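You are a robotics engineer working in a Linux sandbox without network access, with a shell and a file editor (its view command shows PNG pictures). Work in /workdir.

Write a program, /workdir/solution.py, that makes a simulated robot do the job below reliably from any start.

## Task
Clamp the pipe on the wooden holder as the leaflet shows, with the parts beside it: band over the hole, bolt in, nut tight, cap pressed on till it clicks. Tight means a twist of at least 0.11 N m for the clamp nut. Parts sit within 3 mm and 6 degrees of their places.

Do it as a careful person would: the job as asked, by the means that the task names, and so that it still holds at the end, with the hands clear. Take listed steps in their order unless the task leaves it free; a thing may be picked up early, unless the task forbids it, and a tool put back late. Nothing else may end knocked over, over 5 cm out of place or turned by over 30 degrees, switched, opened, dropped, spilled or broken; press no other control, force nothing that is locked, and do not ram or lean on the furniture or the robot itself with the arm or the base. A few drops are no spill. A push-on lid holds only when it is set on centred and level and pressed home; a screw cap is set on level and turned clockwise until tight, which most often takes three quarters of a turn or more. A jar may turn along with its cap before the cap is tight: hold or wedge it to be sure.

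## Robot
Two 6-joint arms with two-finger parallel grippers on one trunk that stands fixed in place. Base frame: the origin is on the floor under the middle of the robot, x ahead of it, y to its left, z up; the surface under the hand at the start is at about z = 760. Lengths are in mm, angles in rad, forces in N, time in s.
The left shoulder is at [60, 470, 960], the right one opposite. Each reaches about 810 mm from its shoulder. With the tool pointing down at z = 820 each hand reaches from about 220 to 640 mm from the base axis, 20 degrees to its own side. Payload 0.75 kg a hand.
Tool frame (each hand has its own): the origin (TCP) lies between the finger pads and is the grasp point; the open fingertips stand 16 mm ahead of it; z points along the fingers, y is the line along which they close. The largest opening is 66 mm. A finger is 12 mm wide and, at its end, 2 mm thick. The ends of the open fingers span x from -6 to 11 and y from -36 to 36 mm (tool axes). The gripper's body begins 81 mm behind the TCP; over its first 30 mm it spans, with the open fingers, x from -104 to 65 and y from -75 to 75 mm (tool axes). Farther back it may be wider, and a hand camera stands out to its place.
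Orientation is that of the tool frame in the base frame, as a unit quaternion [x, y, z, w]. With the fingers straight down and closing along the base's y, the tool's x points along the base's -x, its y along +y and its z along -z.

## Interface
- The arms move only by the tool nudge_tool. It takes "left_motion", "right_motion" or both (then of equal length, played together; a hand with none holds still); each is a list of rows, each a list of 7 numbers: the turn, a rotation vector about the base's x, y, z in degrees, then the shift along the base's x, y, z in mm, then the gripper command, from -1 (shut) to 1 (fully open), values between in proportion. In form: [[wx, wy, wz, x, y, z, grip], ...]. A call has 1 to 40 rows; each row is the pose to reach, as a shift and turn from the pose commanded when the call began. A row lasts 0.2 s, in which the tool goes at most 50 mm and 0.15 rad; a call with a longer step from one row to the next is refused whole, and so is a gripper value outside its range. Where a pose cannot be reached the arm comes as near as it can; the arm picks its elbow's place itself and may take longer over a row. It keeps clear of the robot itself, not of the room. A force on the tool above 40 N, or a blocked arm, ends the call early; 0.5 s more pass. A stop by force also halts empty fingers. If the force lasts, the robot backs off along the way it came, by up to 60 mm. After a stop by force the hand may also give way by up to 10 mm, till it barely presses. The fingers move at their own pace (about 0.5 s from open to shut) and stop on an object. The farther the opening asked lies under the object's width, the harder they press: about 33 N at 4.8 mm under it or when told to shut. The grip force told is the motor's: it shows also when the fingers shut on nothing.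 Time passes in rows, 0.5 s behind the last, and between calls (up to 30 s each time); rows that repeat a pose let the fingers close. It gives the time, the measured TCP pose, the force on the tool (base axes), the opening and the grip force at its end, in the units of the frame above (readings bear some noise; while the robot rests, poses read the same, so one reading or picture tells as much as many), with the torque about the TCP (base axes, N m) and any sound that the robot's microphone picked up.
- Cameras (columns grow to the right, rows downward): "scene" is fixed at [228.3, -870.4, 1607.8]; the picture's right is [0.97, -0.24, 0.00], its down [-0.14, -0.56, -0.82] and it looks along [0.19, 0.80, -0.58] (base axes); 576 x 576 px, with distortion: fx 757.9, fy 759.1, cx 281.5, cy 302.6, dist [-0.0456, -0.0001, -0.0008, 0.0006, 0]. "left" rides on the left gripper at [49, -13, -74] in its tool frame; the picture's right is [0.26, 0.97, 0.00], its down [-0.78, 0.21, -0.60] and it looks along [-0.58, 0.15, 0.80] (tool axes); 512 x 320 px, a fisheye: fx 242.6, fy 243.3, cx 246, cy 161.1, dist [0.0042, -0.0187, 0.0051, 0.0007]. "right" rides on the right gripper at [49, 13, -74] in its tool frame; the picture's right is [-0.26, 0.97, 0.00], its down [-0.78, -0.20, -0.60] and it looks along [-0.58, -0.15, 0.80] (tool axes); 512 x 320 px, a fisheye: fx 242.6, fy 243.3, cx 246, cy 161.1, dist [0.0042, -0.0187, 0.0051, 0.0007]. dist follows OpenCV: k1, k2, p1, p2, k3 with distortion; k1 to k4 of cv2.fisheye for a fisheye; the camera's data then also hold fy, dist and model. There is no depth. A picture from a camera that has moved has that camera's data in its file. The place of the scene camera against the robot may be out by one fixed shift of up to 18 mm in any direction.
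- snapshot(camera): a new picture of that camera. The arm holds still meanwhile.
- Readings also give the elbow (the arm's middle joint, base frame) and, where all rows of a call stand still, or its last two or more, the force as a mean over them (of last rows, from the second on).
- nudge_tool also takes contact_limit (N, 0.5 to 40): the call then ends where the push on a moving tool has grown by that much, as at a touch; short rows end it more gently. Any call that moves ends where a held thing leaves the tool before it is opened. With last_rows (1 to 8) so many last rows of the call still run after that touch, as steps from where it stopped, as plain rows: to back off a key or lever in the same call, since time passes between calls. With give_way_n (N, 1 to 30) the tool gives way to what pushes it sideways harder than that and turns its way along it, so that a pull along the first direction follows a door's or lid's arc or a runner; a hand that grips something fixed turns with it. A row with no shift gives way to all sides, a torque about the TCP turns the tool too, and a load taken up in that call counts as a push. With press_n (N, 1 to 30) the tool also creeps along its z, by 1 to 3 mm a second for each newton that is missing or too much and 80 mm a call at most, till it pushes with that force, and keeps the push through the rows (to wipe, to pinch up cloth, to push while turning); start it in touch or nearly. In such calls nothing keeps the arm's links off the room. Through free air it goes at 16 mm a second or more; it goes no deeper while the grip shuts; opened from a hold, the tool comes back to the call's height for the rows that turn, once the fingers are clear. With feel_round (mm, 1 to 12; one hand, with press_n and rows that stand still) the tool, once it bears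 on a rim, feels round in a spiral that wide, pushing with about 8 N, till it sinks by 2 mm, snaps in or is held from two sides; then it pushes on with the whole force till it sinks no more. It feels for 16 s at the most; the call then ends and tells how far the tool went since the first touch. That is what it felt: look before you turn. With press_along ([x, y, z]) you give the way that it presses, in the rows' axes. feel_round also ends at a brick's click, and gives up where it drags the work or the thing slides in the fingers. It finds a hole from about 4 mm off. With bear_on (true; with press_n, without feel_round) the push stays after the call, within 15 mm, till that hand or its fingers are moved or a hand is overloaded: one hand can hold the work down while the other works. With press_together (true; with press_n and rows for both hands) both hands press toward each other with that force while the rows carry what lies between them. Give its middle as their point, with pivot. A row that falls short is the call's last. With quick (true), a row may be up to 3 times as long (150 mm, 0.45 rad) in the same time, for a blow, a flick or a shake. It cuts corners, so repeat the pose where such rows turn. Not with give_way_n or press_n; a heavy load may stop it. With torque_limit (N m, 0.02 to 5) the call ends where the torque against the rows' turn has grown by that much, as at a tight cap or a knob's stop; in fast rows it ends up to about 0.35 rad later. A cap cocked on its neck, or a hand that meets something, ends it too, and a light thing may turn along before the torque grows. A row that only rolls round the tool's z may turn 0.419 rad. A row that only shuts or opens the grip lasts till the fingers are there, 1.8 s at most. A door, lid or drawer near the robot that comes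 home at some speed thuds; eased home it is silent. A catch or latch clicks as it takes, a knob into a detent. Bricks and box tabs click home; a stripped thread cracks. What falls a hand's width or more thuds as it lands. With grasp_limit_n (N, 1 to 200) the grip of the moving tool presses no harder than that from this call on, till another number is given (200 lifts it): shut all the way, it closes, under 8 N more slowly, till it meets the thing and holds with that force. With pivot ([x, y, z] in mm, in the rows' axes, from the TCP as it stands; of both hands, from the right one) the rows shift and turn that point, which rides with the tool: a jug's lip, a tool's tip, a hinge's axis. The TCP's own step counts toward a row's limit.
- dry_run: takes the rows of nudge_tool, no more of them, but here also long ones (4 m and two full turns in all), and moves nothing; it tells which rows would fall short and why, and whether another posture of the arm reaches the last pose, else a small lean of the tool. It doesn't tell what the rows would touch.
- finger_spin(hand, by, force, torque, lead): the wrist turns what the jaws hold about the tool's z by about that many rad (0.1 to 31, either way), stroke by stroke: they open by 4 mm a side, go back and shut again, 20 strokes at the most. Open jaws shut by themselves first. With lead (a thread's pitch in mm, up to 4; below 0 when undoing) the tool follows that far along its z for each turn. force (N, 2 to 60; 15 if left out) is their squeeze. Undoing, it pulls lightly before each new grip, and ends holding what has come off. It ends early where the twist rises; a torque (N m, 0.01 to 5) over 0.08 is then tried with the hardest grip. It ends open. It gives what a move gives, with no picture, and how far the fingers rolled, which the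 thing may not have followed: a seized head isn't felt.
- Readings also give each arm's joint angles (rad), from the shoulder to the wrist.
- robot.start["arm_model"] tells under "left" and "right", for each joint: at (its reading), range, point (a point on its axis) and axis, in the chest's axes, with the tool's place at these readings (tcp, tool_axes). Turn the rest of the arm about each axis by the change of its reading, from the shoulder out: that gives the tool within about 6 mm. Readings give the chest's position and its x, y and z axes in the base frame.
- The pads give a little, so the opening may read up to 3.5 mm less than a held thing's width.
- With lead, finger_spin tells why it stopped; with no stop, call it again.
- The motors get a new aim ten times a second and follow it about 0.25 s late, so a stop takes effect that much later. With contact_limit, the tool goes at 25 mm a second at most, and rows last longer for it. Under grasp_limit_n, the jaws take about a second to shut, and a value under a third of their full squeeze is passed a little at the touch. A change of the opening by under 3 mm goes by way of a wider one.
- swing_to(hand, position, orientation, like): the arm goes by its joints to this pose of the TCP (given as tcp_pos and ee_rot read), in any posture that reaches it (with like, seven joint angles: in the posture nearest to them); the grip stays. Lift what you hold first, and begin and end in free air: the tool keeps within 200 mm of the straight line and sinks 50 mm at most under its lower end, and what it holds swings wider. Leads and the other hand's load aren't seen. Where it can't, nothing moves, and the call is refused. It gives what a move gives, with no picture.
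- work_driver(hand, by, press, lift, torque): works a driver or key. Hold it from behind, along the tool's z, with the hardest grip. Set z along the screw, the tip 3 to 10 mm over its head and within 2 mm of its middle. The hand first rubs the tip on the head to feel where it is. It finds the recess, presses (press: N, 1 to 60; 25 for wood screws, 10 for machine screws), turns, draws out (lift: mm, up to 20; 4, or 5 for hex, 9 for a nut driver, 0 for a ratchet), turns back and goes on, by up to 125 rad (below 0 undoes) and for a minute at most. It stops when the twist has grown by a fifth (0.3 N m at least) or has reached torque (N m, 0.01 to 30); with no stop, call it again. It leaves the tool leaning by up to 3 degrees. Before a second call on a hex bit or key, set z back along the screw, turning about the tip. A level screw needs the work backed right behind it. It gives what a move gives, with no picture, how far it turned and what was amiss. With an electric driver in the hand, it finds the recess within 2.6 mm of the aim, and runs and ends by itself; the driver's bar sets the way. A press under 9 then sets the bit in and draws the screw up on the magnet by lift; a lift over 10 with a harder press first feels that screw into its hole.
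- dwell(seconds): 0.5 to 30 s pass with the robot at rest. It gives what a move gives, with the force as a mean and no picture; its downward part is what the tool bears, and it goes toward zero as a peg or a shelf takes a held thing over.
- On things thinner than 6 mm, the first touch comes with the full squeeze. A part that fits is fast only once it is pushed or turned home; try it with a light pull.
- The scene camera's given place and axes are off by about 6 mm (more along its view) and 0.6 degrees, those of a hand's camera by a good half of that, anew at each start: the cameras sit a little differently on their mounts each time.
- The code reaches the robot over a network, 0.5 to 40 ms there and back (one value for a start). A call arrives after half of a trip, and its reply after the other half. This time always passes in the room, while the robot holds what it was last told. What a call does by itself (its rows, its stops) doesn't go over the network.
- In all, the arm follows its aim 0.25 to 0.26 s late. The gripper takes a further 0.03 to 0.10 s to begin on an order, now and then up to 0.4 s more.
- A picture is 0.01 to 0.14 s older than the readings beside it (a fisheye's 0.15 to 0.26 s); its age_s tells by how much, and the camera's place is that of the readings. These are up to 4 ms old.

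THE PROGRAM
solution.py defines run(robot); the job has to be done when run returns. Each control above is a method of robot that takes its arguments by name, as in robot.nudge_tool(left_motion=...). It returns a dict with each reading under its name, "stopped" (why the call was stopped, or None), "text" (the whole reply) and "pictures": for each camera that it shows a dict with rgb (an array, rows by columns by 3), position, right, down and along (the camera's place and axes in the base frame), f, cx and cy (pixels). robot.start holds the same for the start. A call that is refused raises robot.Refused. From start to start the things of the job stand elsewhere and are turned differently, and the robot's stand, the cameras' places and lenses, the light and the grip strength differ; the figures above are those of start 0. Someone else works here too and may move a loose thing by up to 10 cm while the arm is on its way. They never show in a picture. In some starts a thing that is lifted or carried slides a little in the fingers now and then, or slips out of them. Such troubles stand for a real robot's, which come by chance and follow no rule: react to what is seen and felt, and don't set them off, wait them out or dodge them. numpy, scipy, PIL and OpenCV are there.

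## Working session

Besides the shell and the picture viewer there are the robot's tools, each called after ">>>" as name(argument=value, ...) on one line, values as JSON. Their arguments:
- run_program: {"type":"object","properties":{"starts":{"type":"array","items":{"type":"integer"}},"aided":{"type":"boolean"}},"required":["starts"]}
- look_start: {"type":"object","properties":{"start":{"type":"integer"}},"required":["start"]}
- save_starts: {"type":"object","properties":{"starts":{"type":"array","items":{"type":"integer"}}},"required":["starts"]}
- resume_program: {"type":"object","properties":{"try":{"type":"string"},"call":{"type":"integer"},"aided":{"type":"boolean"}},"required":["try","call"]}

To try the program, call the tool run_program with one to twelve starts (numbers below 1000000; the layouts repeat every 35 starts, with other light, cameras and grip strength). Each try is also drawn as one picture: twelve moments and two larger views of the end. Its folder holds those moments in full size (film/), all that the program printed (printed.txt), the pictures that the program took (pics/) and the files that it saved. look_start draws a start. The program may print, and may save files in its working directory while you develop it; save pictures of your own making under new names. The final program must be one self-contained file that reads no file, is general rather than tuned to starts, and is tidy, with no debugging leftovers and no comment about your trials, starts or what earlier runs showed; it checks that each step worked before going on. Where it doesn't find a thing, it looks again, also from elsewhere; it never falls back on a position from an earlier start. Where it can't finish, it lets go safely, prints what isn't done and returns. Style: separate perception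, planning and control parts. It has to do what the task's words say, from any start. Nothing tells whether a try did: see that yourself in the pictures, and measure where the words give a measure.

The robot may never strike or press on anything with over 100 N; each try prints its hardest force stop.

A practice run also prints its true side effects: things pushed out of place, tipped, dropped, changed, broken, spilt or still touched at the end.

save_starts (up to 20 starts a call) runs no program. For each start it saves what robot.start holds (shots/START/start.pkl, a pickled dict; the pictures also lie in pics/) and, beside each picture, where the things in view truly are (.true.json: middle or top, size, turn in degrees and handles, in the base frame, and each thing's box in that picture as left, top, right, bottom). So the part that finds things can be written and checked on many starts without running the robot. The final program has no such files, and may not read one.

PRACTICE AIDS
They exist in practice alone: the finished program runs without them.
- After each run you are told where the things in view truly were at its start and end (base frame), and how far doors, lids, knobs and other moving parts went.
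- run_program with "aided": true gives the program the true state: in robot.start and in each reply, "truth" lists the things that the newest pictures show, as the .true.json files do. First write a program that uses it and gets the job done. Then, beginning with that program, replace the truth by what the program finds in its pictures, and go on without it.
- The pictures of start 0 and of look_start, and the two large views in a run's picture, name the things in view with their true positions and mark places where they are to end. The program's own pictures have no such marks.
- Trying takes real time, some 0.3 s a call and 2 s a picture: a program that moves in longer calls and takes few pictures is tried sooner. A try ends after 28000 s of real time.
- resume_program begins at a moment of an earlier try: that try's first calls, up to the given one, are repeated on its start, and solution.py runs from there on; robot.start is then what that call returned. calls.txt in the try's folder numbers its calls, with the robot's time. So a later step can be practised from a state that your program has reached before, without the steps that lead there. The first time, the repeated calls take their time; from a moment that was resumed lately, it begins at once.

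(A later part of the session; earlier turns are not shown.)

```bash
cd /workdir; cat src/h_plan.py src/i_grasp.py
```

```text
# ======================================================================================
# Planning: what is in the way, routes, and places to look from
# ======================================================================================

def balls(radius, *spans):
    """Balls (x, y, z, radius) on a grid; each span is a value or (first, last, count)."""
    grid = np.meshgrid(*(np.linspace(*s) if np.ndim(s) else s for s in spans))
    return np.c_[np.reshape(grid, (3, -1)).T, np.full(grid[0].size, radius)]


BULK = {
    'holder': np.vstack([balls(14, 0, (-66, 150, 16), PIPE_Z),
                         balls(9, (-52, -29, 3), (-20, 20, 4), BLOCK_Z - 9),
                         balls(9, (-54, 27, 6), (-102, 142, 16), 9),
                         balls(11, (-20, 20, 3), (78, 128, 2), 28)]),
    'band': np.vstack([balls(16, 0, (-26, 26, 5), 0), balls(8, (-41, -20, 3), (-8, 8, 3), 0)]),
    'bolt': np.vstack([balls(10, 0, 0, 1), balls(5.5, 0, 0, (12, 25, 3))]),
    'nut': balls(8.3, 0, 0, 1.5),
    'cap': balls(17.5, 0, 0, (4, 12, 2)),
    'socket': balls(10.5, 0, 0, (5, 56, 6)),
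}
HAND_BULK = np.vstack([balls(32, 0, (-30, 30, 2), -10), balls(58, (-60, 25, 3), 0, -105),
                       balls(52, 0, (-40, 40, 2), -85), balls(58, 0, 0, -160)])


def hand_boxes(side, gap):
    """The hand as boxes in the tool frame: their middles and half sizes."""
    g, c = gap / 2, -13 if side == 'left' else 13
    spans = [((-32, 32), (-75, 75), (-115, -78)), ((-104, -30), (-32, 32), (-140, -81)),
             ((30, 66), (c - 19, c + 19), (-115, -66)), ((-38, 38), (-38, 38), (-235, -110))]
    for x, out, z in (((-4, 10), 6, (7, TIP_Z)), ((-8, 12), 11, (-5, 7)), ((-14, 16), 18, (-20, -5)),
                      ((-21, 21), 27, (-40, -20)), ((-28, 26), 42, (-80, -40))):
        spans += [(x, (g, g + out), z), (x, (-g - out, -g), z)]
    spans = np.array(spans, float)
    return spans.mean(2), (spans[..., 1] - spans[..., 0]) / 2


class Planner:
    """Answers where an arm can go, from the belief."""

    def __init__(self, belief, arms):
        self.belief, self.arms = belief, arms
        self.booked = {side: [] for side in SIDES}   # postures that an arm is about to take

    def obstacles(self, side, ignore=()):
        belief, other = self.belief, other_side(side)
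        found = [np.c_[apply(belief.at(name), bulk[:, :3]), bulk[:, 3]]
                 for name, bulk in BULK.items()
                 if name in belief.slots and name not in ignore and belief.parents[name] != side]
        for q in [] if 'arm' in ignore else [belief.joints[other], *self.booked[other]]:
            tool, places, _ = chain(other, q)
            limbs = np.vstack([along_line(a, b, 50)[0] for a, b in zip(places[1:3], places[2:4])])
            found += [np.c_[apply(tool, HAND_BULK[:, :3]), HAND_BULK[:, 3]],
                      np.c_[limbs, np.full(len(limbs), 65)]]
        return np.vstack(found)

    def room(self, side, tools, gap=None, ignore=(), tips=True):
        """The least distance of the hand from the table and all things, for each pose."""
        tools = np.reshape(tools, (-1, 4, 4))
        middles, halves = hand_boxes(side, self.arms[side].gap if gap is None else gap)
        up = tools[:, 2, :3]
        heights = tools[:, 2, 3:] + up @ middles.T - np.abs(up) @ halves.T - TABLE_Z
        least = (heights if tips else heights[:, middles[:, 2] < -20]).min(1)
        things = self.obstacles(side, ignore)
        for i, tool in enumerate(tools):
            local = (things[:, :3] - tool[:3, 3]) @ tool[:3, :3]
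            near = np.abs(local + (20, 0, 105)).max(1) < 190 + things[:, 3]
            if near.any():
                outside = np.maximum(np.abs(local[near, None] - middles) - halves, 0)
                least[i] = min(least[i], (np.sqrt((outside ** 2).sum(2)).min(1) - things[near, 3]).min())
        return least

    def load_room(self, side, tools):
        """The same for what the hand holds."""
        name = self.arms[side].holding
        if not name:
            return np.full(len(tools), np.inf)
        bulk, things = BULK[name], self.obstacles(side)
        local = apply(self.belief.at(name, side), bulk[:, :3])
        least = []
        for tool in tools:
            points = apply(tool, local)
            apart = np.linalg.norm(points[:, None] - things[:, :3], axis=2) - things[:, 3]
            least.append((np.minimum(apart.min(1), points[:, 2] - TABLE_Z) - bulk[:, 3]).min())
        return np.array(least)

    def reaches(self, side, tools):
        return joint_room(self.belief.joints_for(side, tools))

    def _sweep(self, side, a, b):
        way = np.linalg.norm(forward(side, a)[:3, 3] - forward(side, b)[:3, 3])
        n = int(max(way / 28, np.abs(b - a).sum() / 0.14, np.linalg.norm(b[:3] - a[:3]) / 0.06)) + 1
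        return list(np.linspace(a, b, n + 1)[1:])

    def route(self, side, goal, margin=22.0):
        """Joint readings that lead to a pose, over the things where the direct way is tight."""
        belief, start = self.belief, self.belief.joints[side]
        end = belief.joints_for(side, goal)
        ends = [belief.at(side), goal]
        best = (-np.inf, None)
        for height, back in ((None, 0), (0, 0), (880, 0), (930, 0), (930, 60), (990, 60), (990, 140)):
            stops = [start, end]
            if height is not None:
                over = [pose((-back, 0, max(35, height - t[2, 3]))) @ t for t in ends]
                stops[1:1] = np.clip(belief.joints_for(side, over), JOINT_LOW, JOINT_HIGH)
            path = sum((self._sweep(side, a, b) for a, b in zip(stops, stops[1:])), [])
            tools = np.array(ends + [belief.tool_at(side, q) for q in path])
            room = np.minimum(self.room(side, tools), self.load_room(side, tools))
            wanted = np.min([np.full(len(tools), margin)] + [
                room[i] - 2 + 0.2 * np.linalg.norm(tools[:, :3, 3] - tools[i, :3, 3], axis=1)
                for i in (0, 1)], 0)
            spare = (room - wanted).min()
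            if spare >= 0:
                return path
            best = max(best, (spare, path), key=lambda option: option[0])
        return best[1]

    def view(self, side, target, distance, bearing=None, dip=45.0, stiffness=1.0):
        """A pose from which the camera sees a point, as near the wanted way as can be."""
        belief, rng = self.belief, np.random.default_rng(1)
        if bearing is None:
            bearing = np.arctan2(*(target - SHOULDERS[side])[1::-1]) / DEG * 0.7
        off = rng.standard_normal((500, 4)) * rng.uniform(0.1, 1, (500, 1)) * (45, 20, 18, 0.6)
        off[:, 3] = np.abs(off[:, 3])
        dips = np.clip(dip + off[:, 1], 10, 88)
        rot = Rotation.from_euler('ZYX', np.c_[bearing + off[:, 0], dips, off[:, 2]], True).as_matrix()
        cameras = np.tile(np.eye(4), (len(off), 1, 1))
        cameras[:, :3, :3] = rot @ np.array([Y, Z, X]).T
        cameras[:, :3, 3] = target - rot[..., 0] * distance * (1 + off[:, 3:])
        tools = cameras @ belief.at(side, side + ' camera')
        cost = ((off / (40 / stiffness, 20 / stiffness, 25, 0.25)) ** 2).sum(1)
        q = belief.joints_for(side, tools)
        cost[(joint_room(q) < 0.02) | (np.abs(q[:, 3]) > 1.7)] = np.inf
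        other = other_side(side)
        in_way = hand_solids(self.arms[other].gap)
        for i in np.argsort(cost):
            spot, eye = apply(belief.at(None, other), [target, cameras[i, :3, 3]])
            if np.isfinite(cost[i]) and self.room(side, tools[i])[0] > 25 \
                    and not any(solid.hides(spot[None], eye, 0)[0] for solid in in_way):
                return tools[i]
        return None

# ======================================================================================
# Planning: how each part is held, and which arm does the work
# ======================================================================================

BOLT_X = SLOT_END - 5.2            # the bolt's axis when it is home in the slots
BAND_OFF = PIPE_END - 38           # the band's middle when it just meets the pipe
CAP_HOME = PIPE_END + 22           # the cap's rim when it is pressed home


class Grasp:
    """The tool's pose in a part's frame, given by the point of the pads that meets a spot."""

    def __init__(self, spot, rot, pad, opening, cost):
        self.at, self.opening, self.cost = pose(spot - rot @ pad, rot), opening, cost


def band_grasps():
    for end, lean, roll, flip in itertools.product((-1, 1), (0, 12, 24, 34), (-11, -3, 5), (-1, 1)):
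        rot = turn(-Y * roll * DEG) @ turn(-X * end * lean * DEG) @ turn(Z * flip * np.pi / 2) @ DOWN
        yield Grasp(Y * end * 23, rot, (1.5, 0, 10.5), 44,
                    ((lean - 20) / 25) ** 2 + ((roll + 8) / 16) ** 2 + 0.5 * (flip != end))


def bolt_grasps():
    for yaw, lean in itertools.product((0, 22, 45, 68), (0, 7, 14)):
        rot = turn(Z * yaw * DEG) @ turn(-Y * lean * DEG) @ DOWN
        yield Grasp(Z * (22 + lean / 12), rot, (2.5, 0, TIP_Z), 26, (lean / 9) ** 2 + 0.3 * (yaw > 0))


def nut_grasps():
    for lean in (0, 4, 8, 20):
        rot = turn(-Y * lean * DEG) @ DOWN
        yield Grasp(Z * (1.6 + lean / 12), rot, (1, 0, TIP_Z), 28, (lean / 5) ** 2)


def cap_grasps():
    for lean in (-50, -40, -30, -22, 22, 30, 38):
        rot = turn(Y * lean * DEG) @ DOWN
        yield Grasp(Z * 17, rot, (1.5, 0, 8), 50, ((abs(lean) - 25) / 20) ** 2)


def turns(count):
    return np.array([spin(Z, 2 * np.pi * k / count) for k in range(count)])


GRASPS = {'band': list(band_grasps()), 'bolt': list(bolt_grasps()), 'nut': list(nut_grasps()),
          'cap': list(cap_grasps())}
ALIKE = {'band': turns(1), 'bolt': turns(4), 'nut': turns(6), 'cap': turns(24)}
ALIKE_AT_WORK = dict(ALIKE, nut=turns(24))
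CAP_ON_PIPE = ON_PIPE @ spin(X, np.pi / 2)
WORK = {   # where each part goes on the holder, from the start of its way to its place
    'band': [pose((0, y, PIPE_Z)) for y in (BAND_OFF - 12, -60, 0)],
    'bolt': [pose(p) for p in ((-64, -40, 45), (-45, -40, 41), (-40, 28, 42), (BOLT_X, 0, 38))],
    'nut': [pose((BOLT_X, 0, z)) for z in (BLOCK_Z + BOLT_H + 8, PIPE_Z + LUG_TOP)],
    'cap': [pose((0, y, 0)) @ CAP_ON_PIPE for y in (PIPE_END - 12, CAP_HOME)],
}


class Chooser:
    """Chooses arms, grasps, and places on the table where a part can change hands."""

    def __init__(self, belief, planner):
        self.belief, self.planner = belief, planner

    def strain(self, side, tools):
        """How awkward poses are for an arm: stretched, twisted, or out of reach."""
        q = self.belief.joints_for(side, tools)
        cost = (np.maximum(0, 1.0 - q[..., 2]) / 0.3) ** 2 + (q[..., 3] / 1.2) ** 2 \
            + ((q[..., 5] - 0.5 * q[..., 0]) / 2.2) ** 2 + (np.maximum(0, 0.5 - q[..., 4]) / 0.2) ** 2
        return np.where(joint_room(q) < 0, np.inf, cost)

    def best_turn(self, side, name, places, alike, held, opening, ignore):
        """The (cost, turn) of the part that suits the arm best at all of these places."""
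        tools = np.asarray(places)[None] @ alike[:, None] @ held
        costs = self.strain(side, tools).max(1)
        best = (np.inf, None)
        for i in np.argsort(costs):
            if costs[i] >= best[0]:
                break
            room = self.planner.room(side, tools[i], opening, (name, 'arm', *ignore), tips=False).min()
            if room > 1.5:
                best = min(best, (costs[i] + (max(0, 14 - room) / 7) ** 2, alike[i]), key=lambda b: b[0])
        return best

    def at_work(self, side, name, held, opening):
        places = self.belief.at('holder') @ WORK[name]
        ignore = ('band', 'bolt') if name in ('bolt', 'nut') else ()
        return self.best_turn(side, name, places, ALIKE_AT_WORK[name], held, opening, ignore)

    def at_rest(self, side, name, at, grasp):
        return self.best_turn(side, name, [at, pose(30 * Z) @ at], ALIKE[name], grasp.at,
                              grasp.opening, ())

    def workers(self, name):
        """All (cost, side, grasp) with which the part can be brought to its place, best first."""
        options = [(g.cost + self.at_work(side, name, g.at, g.opening)[0], side, g)
                   for side in SIDES for g in GRASPS[name]]
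        return sorted((o for o in options if np.isfinite(o[0])), key=lambda o: o[0])

    def taker(self, name, at, options, limit=np.inf):
        """The best (cost, side, grasp, turn) of the options for taking the part from a pose."""
        best = (limit, None, None, None)
        for cost, side, grasp in options:
            if cost < best[0]:
                more, alike = self.at_rest(side, name, at, grasp)
                best = min(best, (cost + more, side, grasp, alike), key=lambda b: b[0])
        return best

    def free_spots(self, name):
        """Resting poses with room all round, the roomiest first."""
        holder = self.belief.at('holder')[:3, 3]
        spots = np.array([on_table(name, x, holder[1] + y, yaw * DEG)
                          for x in range(320, 601, 30) for y in range(-300, 151, 30)
                          for yaw in ((-35, 0, 35) if name == 'band' else (0,))])
        things, bulk = self.planner.obstacles('left', (name, 'arm')), BULK[name]
        room = np.array([(np.linalg.norm(apply(at, bulk[:, :3])[:, None] - things[:, :3], axis=2)
                          - things[:, 3] - bulk[:, 3:]).min() for at in spots])
        return spots[room > 22], room[room > 22]

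    def plan(self, name):
        """(side, grasp, turn, stop); stop is a pose to set the part down at first, or None."""
        here, workers = self.belief.at(name), self.workers(name)
        cost, *direct = self.taker(name, here, workers)
        best = (cost, (*direct, None))
        if workers and cost > workers[0][0] + DETOUR:
            carriers = [(0.3 * g.cost + more, side, g, alike) for side in SIDES for g in GRASPS[name]
                        for more, alike in [self.at_rest(side, name, here, g)] if np.isfinite(more)]
            carriers = sorted(carriers, key=lambda c: c[0])[:6]
            spots, room = self.free_spots(name)
            guess = (np.maximum(0, 60 - room) / 25) ** 2
            for options in (workers[:8], carriers):
                guess = guess + np.min([o[0] + self.strain(o[1], spots[:, None] @ ALIKE[name] @ o[2].at)
                                        .min(1) for o in options] + [np.full(len(spots), np.inf)], 0)
            for i in np.argsort(guess)[:12]:
                second = self.taker(name, spots[i], workers[:8])[0] + (max(0, 60 - room[i]) / 25) ** 2
                for first, side, grasp, alike in carriers:
                    more, there = self.at_rest(side, name, spots[i], grasp)
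                    total = DETOUR + 0.5 * (first + more) + second
                    if total < best[0]:
                        best = (total, (side, grasp, alike, spots[i] @ there @ inverse(alike)))
        return best[1] if np.isfinite(best[0]) else None


DETOUR = 3.0   # what setting a part down on the way is held to cost
```

```bash
cd /workdir; cat src/k_control.py src/m_handling.py
```

```text
# ======================================================================================
# Control
# ======================================================================================

PLAY = np.array([5.0, 11, 7.5, 2.2, 1.0, 5.0]) * 1e-3   # an aim leads by this before its joint moves
SCATTER = np.array([1.2, 1.7, 2.5, 0, 0, 0]) * 1e-3      # how surely a big joint stops where it should
OPEN_GAP = 66.0
STILL = (np.zeros(3), np.zeros(3))


def sag(q):
    """How far gravity pulls the joints from their aims."""
    return np.array([0, 0.012 * np.sin(q[1] + 0.2) + 0.010 * np.sin(q[1] + q[2]), 0.009, 0, 0, 0])


class Arm:
    """Moves one arm; poses are true poses of the tool in the base frame.

    The joints are springs with friction. lead tells how far each spring is wound; it is learned
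    anew in free air and only reckoned on while the hand touches something.
    """

    def __init__(self, robot, belief, side):
        self.robot, self.belief, self.side = robot, belief, side
        self.lead, self.holding = np.zeros(6), None
        self.reply = robot.start
        self.grip = float(np.clip(2 * self.gap / OPEN_GAP - 1, -1, 1))
        picture = Picture(robot.start['pictures'][side])
        belief.add_arm(side, self._read(), inverse(forward(side, self._read())) @ picture.told)
        self.target = self.q

    @property
    def q(self):
        return self.belief.joints[self.side]

    @property
    def tool(self):
        return self.belief.at(self.side)

    @property
    def gap(self):
        return self.reply[self.side + '_finger_gap']

    @property
    def force(self):
        return np.array(self.reply[self.side + '_contact_force'])

    def _read(self):
        """The joint angles, refined by the finer reading of the tool's place."""
        q = joints_of(self.side, self.reply)
        tool, _, motion = chain(self.side, q)
        rate = motion[:3] - skew(tool[:3, 3]) @ motion[3:]
        miss = self.reply[self.side + '_tcp_pos'] - tool[:3, 3]
        return q + rate.T @ np.linalg.solve(rate @ rate.T + 200 ** 2 * np.eye(3), miss)

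    def take(self, reply, aim=None, touching=False):
        """Takes in a reply; aim is where the joints were last told to go, if that is known."""
        self.reply, before = reply, self.q
        q = self._read()
        self.belief.moved(self.side, q)
        if aim is None:
            self.lead, self.target = np.zeros(6), q
            return
        self.lead = aim + sag(q) - q
        if not touching:
            way = q - before
            self.lead = np.where(np.abs(way) > 0.0022, np.sign(way) * PLAY,
                                 np.clip(self.lead, -PLAY, PLAY))

    def _nudge(self, rows, **options):
        rows = [[*map(float, np.r_[np.degrees(r), s]), self.grip] for r, s in rows]
        return self.robot.nudge_tool(**{self.side + '_motion': rows}, **options)

    def _aim_at(self, aims, touching=False, **options):
        """Plays joint aims as rows; tells whether they all ran."""
        steps = [self.q + self.lead - sag(self.q)]
        for aim in aims:
            way = twist_of(inverse(forward(self.side, steps[-1])) @ forward(self.side, aim))
            n = int(max(np.linalg.norm(way[:3]) / 42, np.linalg.norm(way[3:]) / 0.135)) + 1
            steps += list(np.linspace(steps[-1], aim, n + 1)[1:])
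        for first in range(0, len(steps) - 1, 40):
            start, *tools = (forward(self.side, aim) for aim in steps[first:first + 41])
            reply = self._nudge([(rotvec_of(t[:3, :3] @ start[:3, :3].T), t[:3, 3] - start[:3, 3])
                                 for t in tools], **options)
            if reply['stopped']:
                self.take(reply)
                return False
        self.take(reply, aims[-1], touching)
        return True

    def follow(self, path, rest=0, touching=False, **options):
        """Goes through joint readings, leading each joint by the play of its friction."""
        last, lead, aims = self.target if touching else self.q, np.clip(self.lead, -PLAY, PLAY), []
        for q in path:
            lead = lead + (np.sign(q - last) * PLAY - lead) * np.minimum(0.9, np.abs(q - last) / 0.002)
            lead = np.where(q == last, 0.6 * lead, lead)
            last = self.target = q
            aims.append(q + lead - sag(q))
        return self._aim_at(aims + aims[-1:] * rest, touching, **options)

    def line(self, goals, pace=20.0, touching=False, **options):
        """Goes straight to a pose, or through several, by pace mm a row."""
        tools = [self.belief.tool_at(self.side, self.target) if touching else self.tool]
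        for goal in np.reshape(goals, (-1, 4, 4)):
            start = tools[-1]
            way = twist_of(inverse(start) @ goal)
            n = int(max(np.linalg.norm(way[:3]), 120 * np.linalg.norm(way[3:])) / pace) + 1
            tools += [slerp(start, goal, (k + 1) / n) for k in range(n)]
        return self.follow(self.belief.joints_for(self.side, tools[1:]), touching=touching, **options)

    def _errors(self, goal, point):
        """A point's miss of its goal, with turns counted at 30 mm, and its rate by the joints."""
        tool, motion = self.tool, chain(self.side, self.q + self.belief.values[self.side + ' arm'])[2]
        spot = apply(tool, point)
        return np.r_[apply(goal, point) - spot, 30 * rotvec_of(goal[:3, :3] @ tool[:3, :3].T)], \
            np.vstack([motion[:3] - skew(spot) @ motion[3:], 30 * motion[3:]])

    def miss(self, goal, point=(0, 0, TIP_Z)):
        return np.linalg.norm(self._errors(goal, point)[0])

    def settle(self, goal, within=1.0, point=(0, 0, TIP_Z), tries=8):
        """Corrects what friction leaves over, sparing the big joints where the wrist will do."""
        for attempt in range(tries):
            miss, rate = self._errors(goal, point)
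            if np.linalg.norm(miss) < within * (1 + 0.08 * attempt):
                return True
            options = []
            for used in itertools.product((0, 1), (0, 1), (0, 1), [1], [1], [1]):
                moves = rate * used
                step = np.linalg.solve(moves.T @ moves + 12 ** 2 * np.eye(6), moves.T @ miss) * used
                left = np.sum((miss - rate @ step) ** 2) + np.sum((moves * SCATTER) ** 2)
                options.append((left, step))
            step = min(options, key=lambda option: option[0])[1]
            step[2] = max(step[2], min(0, STRAIGHTEST - self.q[2]))
            n = int(np.abs(step).sum() / 0.06) + 1
            self.follow(np.linspace(self.q, self.q + step, n + 1)[1:])
        return self.miss(goal, point) < 1.7 * within

    def relax(self):
        """Unwinds the joints, so that the hand stays where it is when it lets go."""
        self.target = self.q
        return self._aim_at([self.q - sag(self.q)] * 2, touching=True)

    def set_gap(self, gap, rows=2, **options):
        self.grip = float(np.clip(2 * gap / OPEN_GAP - 1, -1, 1))
        self._aim_at([self.q + self.lead - sag(self.q)] * rows, touching=True, **options)
        return self.gap

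    def press(self, rows, **options):
        """One of the robot's own pressing moves."""
        self.take(self._nudge(rows, **options))
        return self.reply['text']

# ======================================================================================
# Control: moving, looking, taking and setting down
# ======================================================================================

WIDTHS = {'band': 31.5, 'bolt': 9.5, 'nut': 14.3, 'cap': 33.0}
RESTING = np.diag([0, 0, 1 / 0.2, 1 / 0.004, 1 / 0.004, 0]) ** 2   # what lying on a surface tells


class Trouble(Exception):
    """A step did not work."""


class Hands:
    """Both arms with their cameras, and what they do with any part."""

    def __init__(self, robot):
        self.robot, self.belief = robot, Belief()
        self.arms = {side: Arm(robot, self.belief, side) for side in SIDES}
        self.eyes = Eyes(robot, self.belief, self.arms)
        self.planner = Planner(self.belief, self.arms)
        self.chooser = Chooser(self.belief, self.planner)

    def go(self, side, goal):
        if not self.arms[side].follow(self.planner.route(side, goal), rest=2):
            raise Trouble(f'the {side} arm was stopped on its way')

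    def park(self, side):
        home = pose((290, 340 if side == 'left' else -330, 1040), DOWN)
        if self.arms[side].miss(home) > 40:
            self.go(side, home)

    def make_way(self, side, tools):
        """Books these poses for an arm, and parks the other one if it is near them."""
        other = other_side(side)
        self.planner.booked[side] = list(self.belief.joints_for(side, tools))
        if self.planner.room(other, self.arms[other].tool, ignore=BULK)[0] < 25:
            self.park(other)

    def view(self, side, point, distance, *way):
        """Brings a camera to where it sees a point; tells whether there is such a place."""
        goal = self.planner.view(side, point, distance, *way)
        if goal is not None:
            self.go(side, goal)
        return goal is not None

    def pick(self, side, name, grasp, alike):
        arm, belief = self.arms[side], self.belief

        def goal(back=0.0):
            return pose(0.5 * back * Z) @ belief.at(name) @ alike @ grasp.at @ pose(-0.5 * back * Z)

        self.planner.booked[other_side(side)] = []
        self.make_way(side, [goal(60), goal()])
        arm.set_gap(grasp.opening + 12, 1)
        self.go(side, goal(60))
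        for back in (25, 8):
            if not self.eyes.look(side, name):
                raise Trouble(f'the {name} is not where it was')
            arm.line(goal(back), 12)
            arm.settle(goal(back), 0.3 + back / 10)
        arm.set_gap(grasp.opening, 1)
        self.eyes.look(side, name)
        arm.line(goal(2.5), 4)
        arm.settle(goal(1.5), 0.7, tries=4)
        arm.line(goal(), 4, touching=True)
        arm.set_gap(0, 3)
        if abs(arm.gap + 1 - WIDTHS[name]) > 3:
            raise Trouble(f'the fingers did not get the {name}')
        arm.holding = name
        belief.hang(name, side)
        belief.loosen(name, spread(1.0, 2.0))
        arm.line(pose(35 * Z) @ arm.tool, 9, rest=2)
        if not self.eyes.look(side, name):
            raise Trouble(f'the {name} is not in the fingers as it should be')

    def let_go(self, side, parent, opening):
        arm, name = self.arms[side], self.arms[side].holding
        arm.relax()
        arm.set_gap(opening)
        arm.holding = None
        self.belief.hang(name, parent)
        self.belief.loosen(name, spread(0.8, 2.0))

    def back_off(self, side, way=45.0):
        arm = self.arms[side]
        arm.line(pose(0.5 * way * Z) @ arm.tool @ pose(-0.5 * way * Z), 8, rest=1)

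    def held_at(self, side, at):
        """The tool's pose that brings the held part to a pose."""
        return at @ self.belief.at(side, self.arms[side].holding)

    def put_down(self, side, at, opening):
        arm, name = self.arms[side], self.arms[side].holding
        self.make_way(side, [self.held_at(side, at)])
        self.go(side, self.held_at(side, pose(25 * Z) @ at))
        self.eyes.look(side, name)
        arm.line(self.held_at(side, pose(8 * Z) @ at), 6)
        arm.settle(self.held_at(side, pose(6 * Z) @ at), 1.5)
        arm.line(self.held_at(side, pose(-2.5 * Z) @ at), 2, touching=True)
        self.let_go(side, None, opening)
        self.belief.learn(None, name, at, RESTING)
        self.back_off(side)

    def fetch(self, name):
        """Gets a part into a hand that can bring it to its place; returns the side and grasp."""
        for _ in range(3):
            plan = self.chooser.plan(name)
            if plan is None:
                raise Trouble(f'no arm can bring the {name} to its place')
            side, grasp, alike, stop = plan
            self.pick(side, name, grasp, alike)
            if stop is None:
                return side, grasp
            self.put_down(side, stop, grasp.opening)
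        raise Trouble(f'the {name} did not get to the right hand')
```

```bash
cd /workdir; cat hooks.py x7.py build.py show.py
```

```text
# ---------------- dev hooks ----------------
import pickle as _pk, copy as _copy, time as _time
np.set_printoptions(precision=2,suppress=True,linewidth=200)
import builtins as _bi
_logf=open('log.txt','w')
def print(*a,**k): _bi.print(*a,**k,file=_logf); _logf.flush()
_D=dict(grip={},log=[],n=0,pics=[],truth={},calls=0,states={})
class _Robot:
    def __init__(s,r): _D['log'].append(('start',{},{a:b for a,b in r.start.items() if a not in('pictures','truth')})); s._r=r; s.start=r.start; s.Refused=r.Refused; s._note(r.start)
    def _note(s,rep):
        for t in rep.get('truth',[]) or []: _D['truth'][t['name']]=t
    def __getattr__(s,k):
        f=getattr(s._r,k)
        def g(**kw):
            _D['calls']+=1
            rep=f(**kw); s._note(rep); _D['log'].append((k,kw,{a:b for a,b in rep.items() if a not in('pictures','truth')}))
            head=' '.join(l for l in rep['text'].split('\n') if not l.startswith(('time_s','left_','right_','chest')) and 'joints allow a turn' not in l and 'stops so far' not in l)
            if k!='snapshot' and (rep['stopped'] or head): print('  #%d %s: %s | %s'%(_D['calls'],k,'',head[:400].replace('\n',' ')))
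            return rep
        return g
_pic0=Eyes.picture
def _picture(self,side,data=None):
    data=data or self.robot.snapshot(camera=side)['pictures'][side]
    p=_pic0(self,side,data); p.no=_D['calls']; p.side=side
    p.rec=dict(no=p.no,side=side,data=data,gap=self.arms[side].gap,before=_copy.deepcopy(self.belief),after=_copy.deepcopy(self.belief),fits={},truth=dict(_D['truth']))
    _D['pics'].append(p.rec); return p
Eyes.picture=_picture
_fit0=Eyes.fit
def _fit(self,picture,name,*a,**k):
    f=_fit0(self,picture,name,*a,**k); picture.rec['fits'][name]=f; return f
Eyes.fit=_fit
_see0=Eyes.see
def _see(self,picture,name,*a,**k):
    pre=self.belief.at(name,picture.camera); ok=_see0(self,picture,name,*a,**k); f=picture.rec['fits'].get(name)
    d=twist_of(inverse(pre)@self.belief.at(name,picture.camera))
    B=self.belief;par=B.parents[name];x=''
    if name!='holder' and 'holder' in B.slots:
        h=B.at(name,'holder')
        if np.abs(h[:2,3]).max()<150 and par is not None: x+=' H '+_tw(h)+' sd'+_v(np.sqrt(np.diag(B.doubt(name,'holder')))*[1,1,1,57,57,57])
        if par in SIDES and name in _D['grip']: x+=' slip '+_tw(inverse(_D['grip'][name])@B.at(name,par))
    if f: print('  #%d %s %s %s %.2f n%d d %.1f %.1f%s'%(picture.no,picture.side[0],name,'ok' if ok else 'NO',f.support,f.count,np.linalg.norm(d[:3]),np.linalg.norm(d[3:])/DEG,x))
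    picture.rec['after']=_copy.deepcopy(self.belief); return ok
Eyes.see=_see
def _save(): _pk.dump(_D['log'],open('calls.pkl','wb'));_pk.dump([dict(r,before=r['before'].__dict__,after=r['after'].__dict__,fits={k:v.__dict__ for k,v in r['fits'].items()}) for r in _D['pics']],open('pics.pkl','wb'))
def _v(v): return '('+' '.join('%.1f'%x for x in v)+')'
def _tw(t): d=twist_of(t); return _v(d[:3])+_v(d[3:]/DEG)
_NAMES=dict(band='steel band clamp',bolt='short carriage bolt',nut='clamp nut',cap='white end cap',socket='tall socket',leaflet='clamp leaflet')
def _truth(word): return _D['truth'][_NAMES[word]]
def _tt(*names): print('TRUTH',*['%s %s yaw %s tilt %s;'%(n,_truth(n)['centre'],_truth(n)['yaw'],_truth(n)['tilt']) for n in names if _NAMES[n] in _D['truth']])
def _layout():
    import json
    nut=_truth('nut')['centre']
    for s in json.load(open('/workdir/holder_true.json')):
        tt=[t for c in('scene','left','right') for t in json.load(open(f'/workdir/shots/{s}/pics/000_{c}.true.json'))['things'] if t['name']=='clamp nut']
        if np.allclose(tt[0]['centre'],nut,atol=1.5): return int(s)


_hang0=Belief.hang
def _hang(self,name,parent):
    _hang0(self,name,parent)
    if parent in SIDES: _D['grip'][name]=self.at(name,parent)
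Belief.hang=_hang
def _wrap(cls,k,show):
    f=getattr(cls,k)
    def g(self,*a,**kw):
        n=_D['calls'];r=f(self,*a,**kw);t=show(self,r,_D['calls']-n,*a,**kw)
        if t: print('  #%d %s %s'%(_D['calls'],k,t))
        return r
    setattr(cls,k,g)
def _err(s,goal):
    goal=np.reshape(goal,(-1,4,4))[-1]
    return _v(s.tool[:3,3]-goal[:3,3])+_v(rotvec_of(s.tool[:3,:3]@goal[:3,:3].T)/DEG)+' F'+_v(s.force)
_wrap(Arm,'settle',lambda s,r,n,goal,*a,**k:'%s %s n%d q2 %.2f %s'%(s.side[0],r,n,s.q[2],_err(s,goal)) if n>0 else '')
_wrap(Arm,'line',lambda s,r,n,goal,*a,**k:'%s %s'%(s.side[0],_err(s,goal)) if k.get('touching') else '')
_wrap(Arm,'set_gap',lambda s,r,n,*a,**k:'%s %.1f f %.1f F%s'%(s.side[0],r,s.reply[s.side+'_finger_force'],_v(s.force)))
def _truths(B,names=('bolt','nut','cap','socket','band')):
    for n in names:
        t=_truth(n);at=on_table(n,*t['centre'][:2],(t['yaw']+90*(n=='band'))*DEG)
        if n=='band': at[:2,3]+=16*at[:2,0]
        B.put(n,None,at,np.diag([3,3,.2,.004,.004,.02 if n!='band' else .05])**2)
def run(robot):
    try: _run(_Robot(robot))
    finally: _save()
def _prelude(robot):
    H=Hands(robot);B,A,E,P,C=H.belief,H.arms,H.eyes,H.planner,H.chooser
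    lay=_layout();print('layout',lay)
    print(E.find_holder(E.picture('left',robot.start['pictures']['left'])),B.at('holder')[:3,3])
    _truths(B)
    at=lambda *p:apply(B.at('holder'),p)
    H.park('left')
    for br,dip in((20,50),(60,40)):
        H.view('right',at(-20,-20,40),200,br,dip);E.look('right','holder')
    H.park('right')
    for br,dip in((-10,50),(-60,40)):
        H.view('left',at(-20,-20,40),200,br,dip);E.look('left','holder')
    return H,lay,at
def _fetch(H,name):
    for k in range(3):
        H.robot.snapshot(camera='scene');_truths(H.belief,[name])
        try: return H.fetch(name)
        except Trouble as e:
            print('TROUBLE',e)
            for s in SIDES:
                if H.arms[s].holding: raise
                H.arms[s].set_gap(50);H.arms[s].line(pose(40*Z)@H.arms[s].tool);H.park(s)
    raise Trouble('fetch')
def _band(H,at):
    B,A,E,P,C=H.belief,H.arms,H.eyes,H.planner,H.chooser
    side,g=_fetch(H,'band');arm=A[side];o=other_side(side);print('BAND',side,GRASPS['band'].index(g))
    def aim(y,z=0,nose=0,roll=0): return H.held_at(side,B.at('holder')@pose((0,y+38,PIPE_Z+z))@spin(X,-nose*DEG)@pose(-38*Y)@spin(Y,roll*DEG))
    H.make_way(side,[aim(BAND_OFF-12,0,13),aim(-60),aim(0)])
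    H.go(side,aim(BAND_OFF-16,2,13));B.loosen('band',spread(.3,1));E.look(side,'holder','band')
    tip=lambda:apply(B.at('band',side),(0,38,0))
    H.view(o,at(0,PIPE_END+10,PIPE_Z),190,-45 if o=='left' else 30,30);E.look(o,'holder','band')
    for k in range(3):
        arm.line(aim(BAND_OFF-8,1.5,13),4)
        arm.settle(aim(BAND_OFF-7,1.5,13),1,tip());E.look(o,'holder','band');E.look(side,'holder','band')
        arm.settle(aim(BAND_OFF-6,1.5,13),0.8,tip())
        arm.line([aim(BAND_OFF+2,1.5,13),aim(BAND_OFF+5,-2,12),aim(BAND_OFF+9,-1.5,4),aim(BAND_OFF+16,-0.5,0)],2,touching=True,rest=1);B.loosen('band',spread(.5,1.5));E.look(o,'holder','band')
        if B.at('band','holder')[1,3]>BAND_OFF+10: break
        arm.line(aim(BAND_OFF-8,1.5,13),4,touching=True)
    else: raise Trouble('entry')
    arm.line(aim(-50,-.5,0,2),5,touching=True,rest=1);B.loosen('band',spread(.5,1));E.look(o,'holder','band')
    y=0
    for k in range(4):
        arm.line(aim(y,-.5),5,touching=True,rest=2);B.loosen('band',spread(.3,.5));E.look(o,'holder','band')
        if k==0: E.look(side,'holder','band')
        e=B.at('band','holder')[1,3]
        if abs(e)<1: break
        y-=e*0.8
    H.let_go(side,'holder',44);_onpipe(B,B.at('band','holder')[1,3],.5,-5.4,.5)
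    H.back_off(side);E.look(side,'holder','band');E.look(o,'holder','band');_tt('band')
    P.booked[side]=[]
def _onpipe(B,y,sy,roll,sr): B.put('band','holder',pose((0,y,49.3))@spin(Y,roll*DEG),spread([.15,sy,.15],[.2,sr,.3]))
def _bolt(H,at,lay):
    B,A,E,P,C=H.belief,H.arms,H.eyes,H.planner,H.chooser
    side,g=_fetch(H,'bolt');arm=A[side];o=other_side(side);print('BOLT',side,GRASPS['bolt'].index(g));_tt('bolt')
    al=C.at_work(side,'bolt',B.at(side,'bolt'),g.opening)[1]
    def aim(x,y,z): return H.held_at(side,B.at('holder')@pose((x,y,z))@al)
    tip=lambda:B.at('bolt',side)[:3,3]
    by=lambda:B.at('band','holder')[1,3]
    def look():
        B.loosen('bolt',spread(.2,1));E.look(side,'holder','bolt','band');E.look(o,'holder','band','bolt')
    H.make_way(side,[aim(-60,-40,31),aim(-40,28,42)])
    H.go(side,aim(-41,28,70));E.look(side,'holder','band','bolt')
    H.view(o,at(-45,-20,45),170,-40 if o=='left' else 60,20,2);look()
    arm.line(aim(-41,by()+28,45),5);arm.settle(aim(-41,by()+28,43),1.5,tip())
    arm.line(aim(-41,-13,43),4,rest=2)
    for k in range(4):
        _onpipe(B,B.at('bolt','holder')[1,3]-19.4,2,-5.4,1);look()
        if by()<-36.3: break
        arm.line(aim(-41,B.at('bolt','holder')[1,3]-37.5-by(),43),1.5,rest=1)
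    y=by()
    arm.line([aim(-43,y+27,43),aim(-64,y+27,44),aim(-64,-40,44)],6,rest=1);look()
    arm.line(aim(-63,-40,32),4);arm.settle(aim(-60,-40,31),1,tip());look()
    y=min(-39.5,by()-.5)
    arm.settle(aim(-56,y,31),.8,tip());look()
    arm.line(aim(-50,y,31),1.5,rest=1);B.loosen('band',spread([0,1,0],0));look()
    arm.line([aim(-49,y,34),aim(-48,by(),40)],1.5,rest=1);_onpipe(B,by(),1,0,4);look();_tt('band','bolt')
    arm.line(aim(-42,by(),41),1.5,rest=1);_onpipe(B,by(),1,2,3);look();_tt('band','bolt')
    arm.line(aim(-42,-3,41),3,rest=1);_onpipe(B,-3,2,2,3);look()
    for k in range(3):
        if abs(by())<.8: break
        arm.line(aim(-42,B.at('bolt','holder')[1,3]-by(),40.5),1,rest=1);_onpipe(B,0,1,2,2);look()
    _tt('band','bolt')
    arm.line(aim(-32.6,by(),39),1.5,rest=2);B.loosen('band',spread([0,.5,0],[0,2,0]));look()
    arm.line(aim(-31,by(),37),1,touching=True,rest=2);B.loosen('band',spread([0,.5,0],[0,2,0]));look();_tt('band','bolt')
    H.let_go(side,'holder',26);arm.line(pose(30*Z)@arm.tool,6,rest=1);look();_tt('band','bolt')
    P.booked[side]=[]
def _nut(H,at,lay):
    B,A,E,P,C=H.belief,H.arms,H.eyes,H.planner,H.chooser
    side,g=_fetch(H,'nut');arm=A[side];o=other_side(side);print('NUT',side,GRASPS['nut'].index(g),_tw(B.at('nut',side)));_tt('nut')
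    al=C.at_work(side,'nut',B.at(side,'nut'),g.opening)[1]
    def aim(z): return H.held_at(side,B.at('holder')@pose((*apply(B.at('bolt','holder'),(0,0,30))[:2],68+z))@al)
    tip=lambda:B.at('nut',side)[:3,3]
    def look():
        E.look(side,'holder','band','nut','bolt');E.look(o,'holder','band','bolt','nut')
    H.make_way(side,[aim(0)]);H.go(side,aim(25));E.look(side,'holder','band','nut','bolt')
    H.view(o,at(-33,0,62),170,-40 if o=='left' else 60,20,2);look()
    arm.line(aim(9),4);arm.settle(aim(7),1,tip());look()
    arm.settle(aim(3),.5,tip());look()
    arm.line(aim(-4),1.5,touching=True,rest=2);look();_tt('nut','bolt')
    H.let=arm.holding;arm.holding=None;B.hang('nut','holder')
    for k in range(8):
        r=H.robot.finger_spin(hand=side,by=6.3 if k<2 else 12.6,force=15,torque=0.25,lead=1.59);arm.take(r);print('  tool',_tw(B.at(side,'holder')),'gap',arm.gap,'q5 %.2f'%arm.q[5])
        arm.grip=2*arm.gap/OPEN_GAP-1
        E.look(o,'holder','band');E.picture(side);_tt('nut','bolt','band')
        if 'twist' in r['text'] and 'no stop' not in r['text'] and k>1 and _truth('nut')['centre'][2]<822: break
    arm.line(pose(30*Z)@arm.tool,6,rest=1);E.look(side,'holder','band');_tt('nut','bolt','band')
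    P.booked[side]=[]
def _cap(H,at,lay):
    B,A,E,P,C=H.belief,H.arms,H.eyes,H.planner,H.chooser
    side,g=_fetch(H,'cap');arm=A[side];o=other_side(side);print('CAP',side,GRASPS['cap'].index(g));_tt('cap')
    al=C.at_work(side,'cap',B.at(side,'cap'),g.opening)[1]
    def aim(y,z=0,nose=0): return H.held_at(side,B.at('holder')@pose((0,PIPE_END+y,z))@ON_PIPE@spin(X,(90-nose)*DEG)@al)
    tip=lambda:B.at('cap',side)[:3,3]
    def look():
        B.loosen('cap',spread(.3,1));E.look(side,'holder','cap');E.look(o,'holder','cap')
    H.make_way(side,[aim(-12),aim(22)]);H.go(side,aim(-18));E.look(side,'holder','cap')
    H.view(o,at(0,PIPE_END,PIPE_Z),190,-45 if o=='left' else 30,30);look()
    arm.settle(aim(-5),1,tip());look();arm.settle(aim(-3),.6,tip());look()
    for y in(6,14,22,30,38):
        ok=arm.line(aim(y),2,touching=True,rest=2);look();_tt('cap')
        if not ok or 'click' in arm.reply['text']: break
    else:
        arm.press([STILL]*10,press_n=25,press_along=list(map(float,B.at('holder')[:3,1])));look();_tt('cap')
    H.let_go(side,'holder',50);arm.line(pose((0,-35,10))@arm.tool,8,rest=1);look();_tt('cap')
def _run(robot):
    H,lay,at=_prelude(robot)
    try:
        _band(H,at);_bolt(H,at,lay);_nut(H,at,lay)
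    except Trouble as e: print('TROUBLE',e)
    try:
        for s in SIDES:
            if H.arms[s].holding: return
        _cap(H,at,lay)
    except Trouble as e: print('TROUBLE',e)
import glob,sys
src=''.join(open(f).read() for f in sorted(glob.glob('/workdir/src/[a-z]_*.py')))
for f in sys.argv[1:]: src+='\n\n'+open(f).read()
open('/workdir/solution.py','w').write(src)
compile(src,'solution.py','exec')
"""python3 show.py rundir [first last | n1,n2] [scale] [zoom name]"""
from dev import *
import sys
def loadrun(d):
    R=pickle.load(open(d+'/pics.pkl','rb'))
    for r in R:
        for k in('before','after'):
            b=Belief();b.__dict__.update(r[k]);r[k]=b
    return R
def recpic(r):
    p=Picture(r['data']);p.camera=r['side']+' camera';mask_fingers(p,r['before'].at(p.camera,r['side']),r['gap']);return p
def items(r,names=None,which='after'):
    B=r[which];cam=r['side']+' camera';N=[n for n in SHAPES if n in B.slots]
    return [(SHAPES[n],B.at(n,cam),[(B.at(o,n),SHAPES[o]) for o in N if o!=n],(0,0,255) if n!='holder' else (255,0,0)) for n in (names or r['fits']) if n in N]
if __name__=='__main__':
    R=loadrun(sys.argv[1]);sel=sys.argv[2];zoom=sys.argv[3] if len(sys.argv)>3 else None
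    if '-' in sel: a,b=map(int,sel.split('-'));R=[r for r in R if a<=r['no']<=b]
    else: R=[r for r in R if r['no'] in list(map(int,sel.split(',')))]
    ims=[];raw=os.environ.get('RAW');sc=float(os.environ.get('SC',3 if zoom else 1))
    for r in R:
        p=recpic(r);it=[] if raw else items(r)
        if zoom:
            c=p.project(apply(r['after'].at(zoom.split(':')[0],p.camera),eval(zoom.split(':')[1]) if ':' in zoom else [0,0,0]))
            ims.append(draw(p,it,sc,c,(400,320),'%d %s'%(r['no'],r['side'])))
        else: ims.append(draw(p,it,sc,label='%d %s'%(r['no'],r['side'])))
    sheet(ims,min(len(ims),int(os.environ.get('COLS',4 if zoom else 3))))
```

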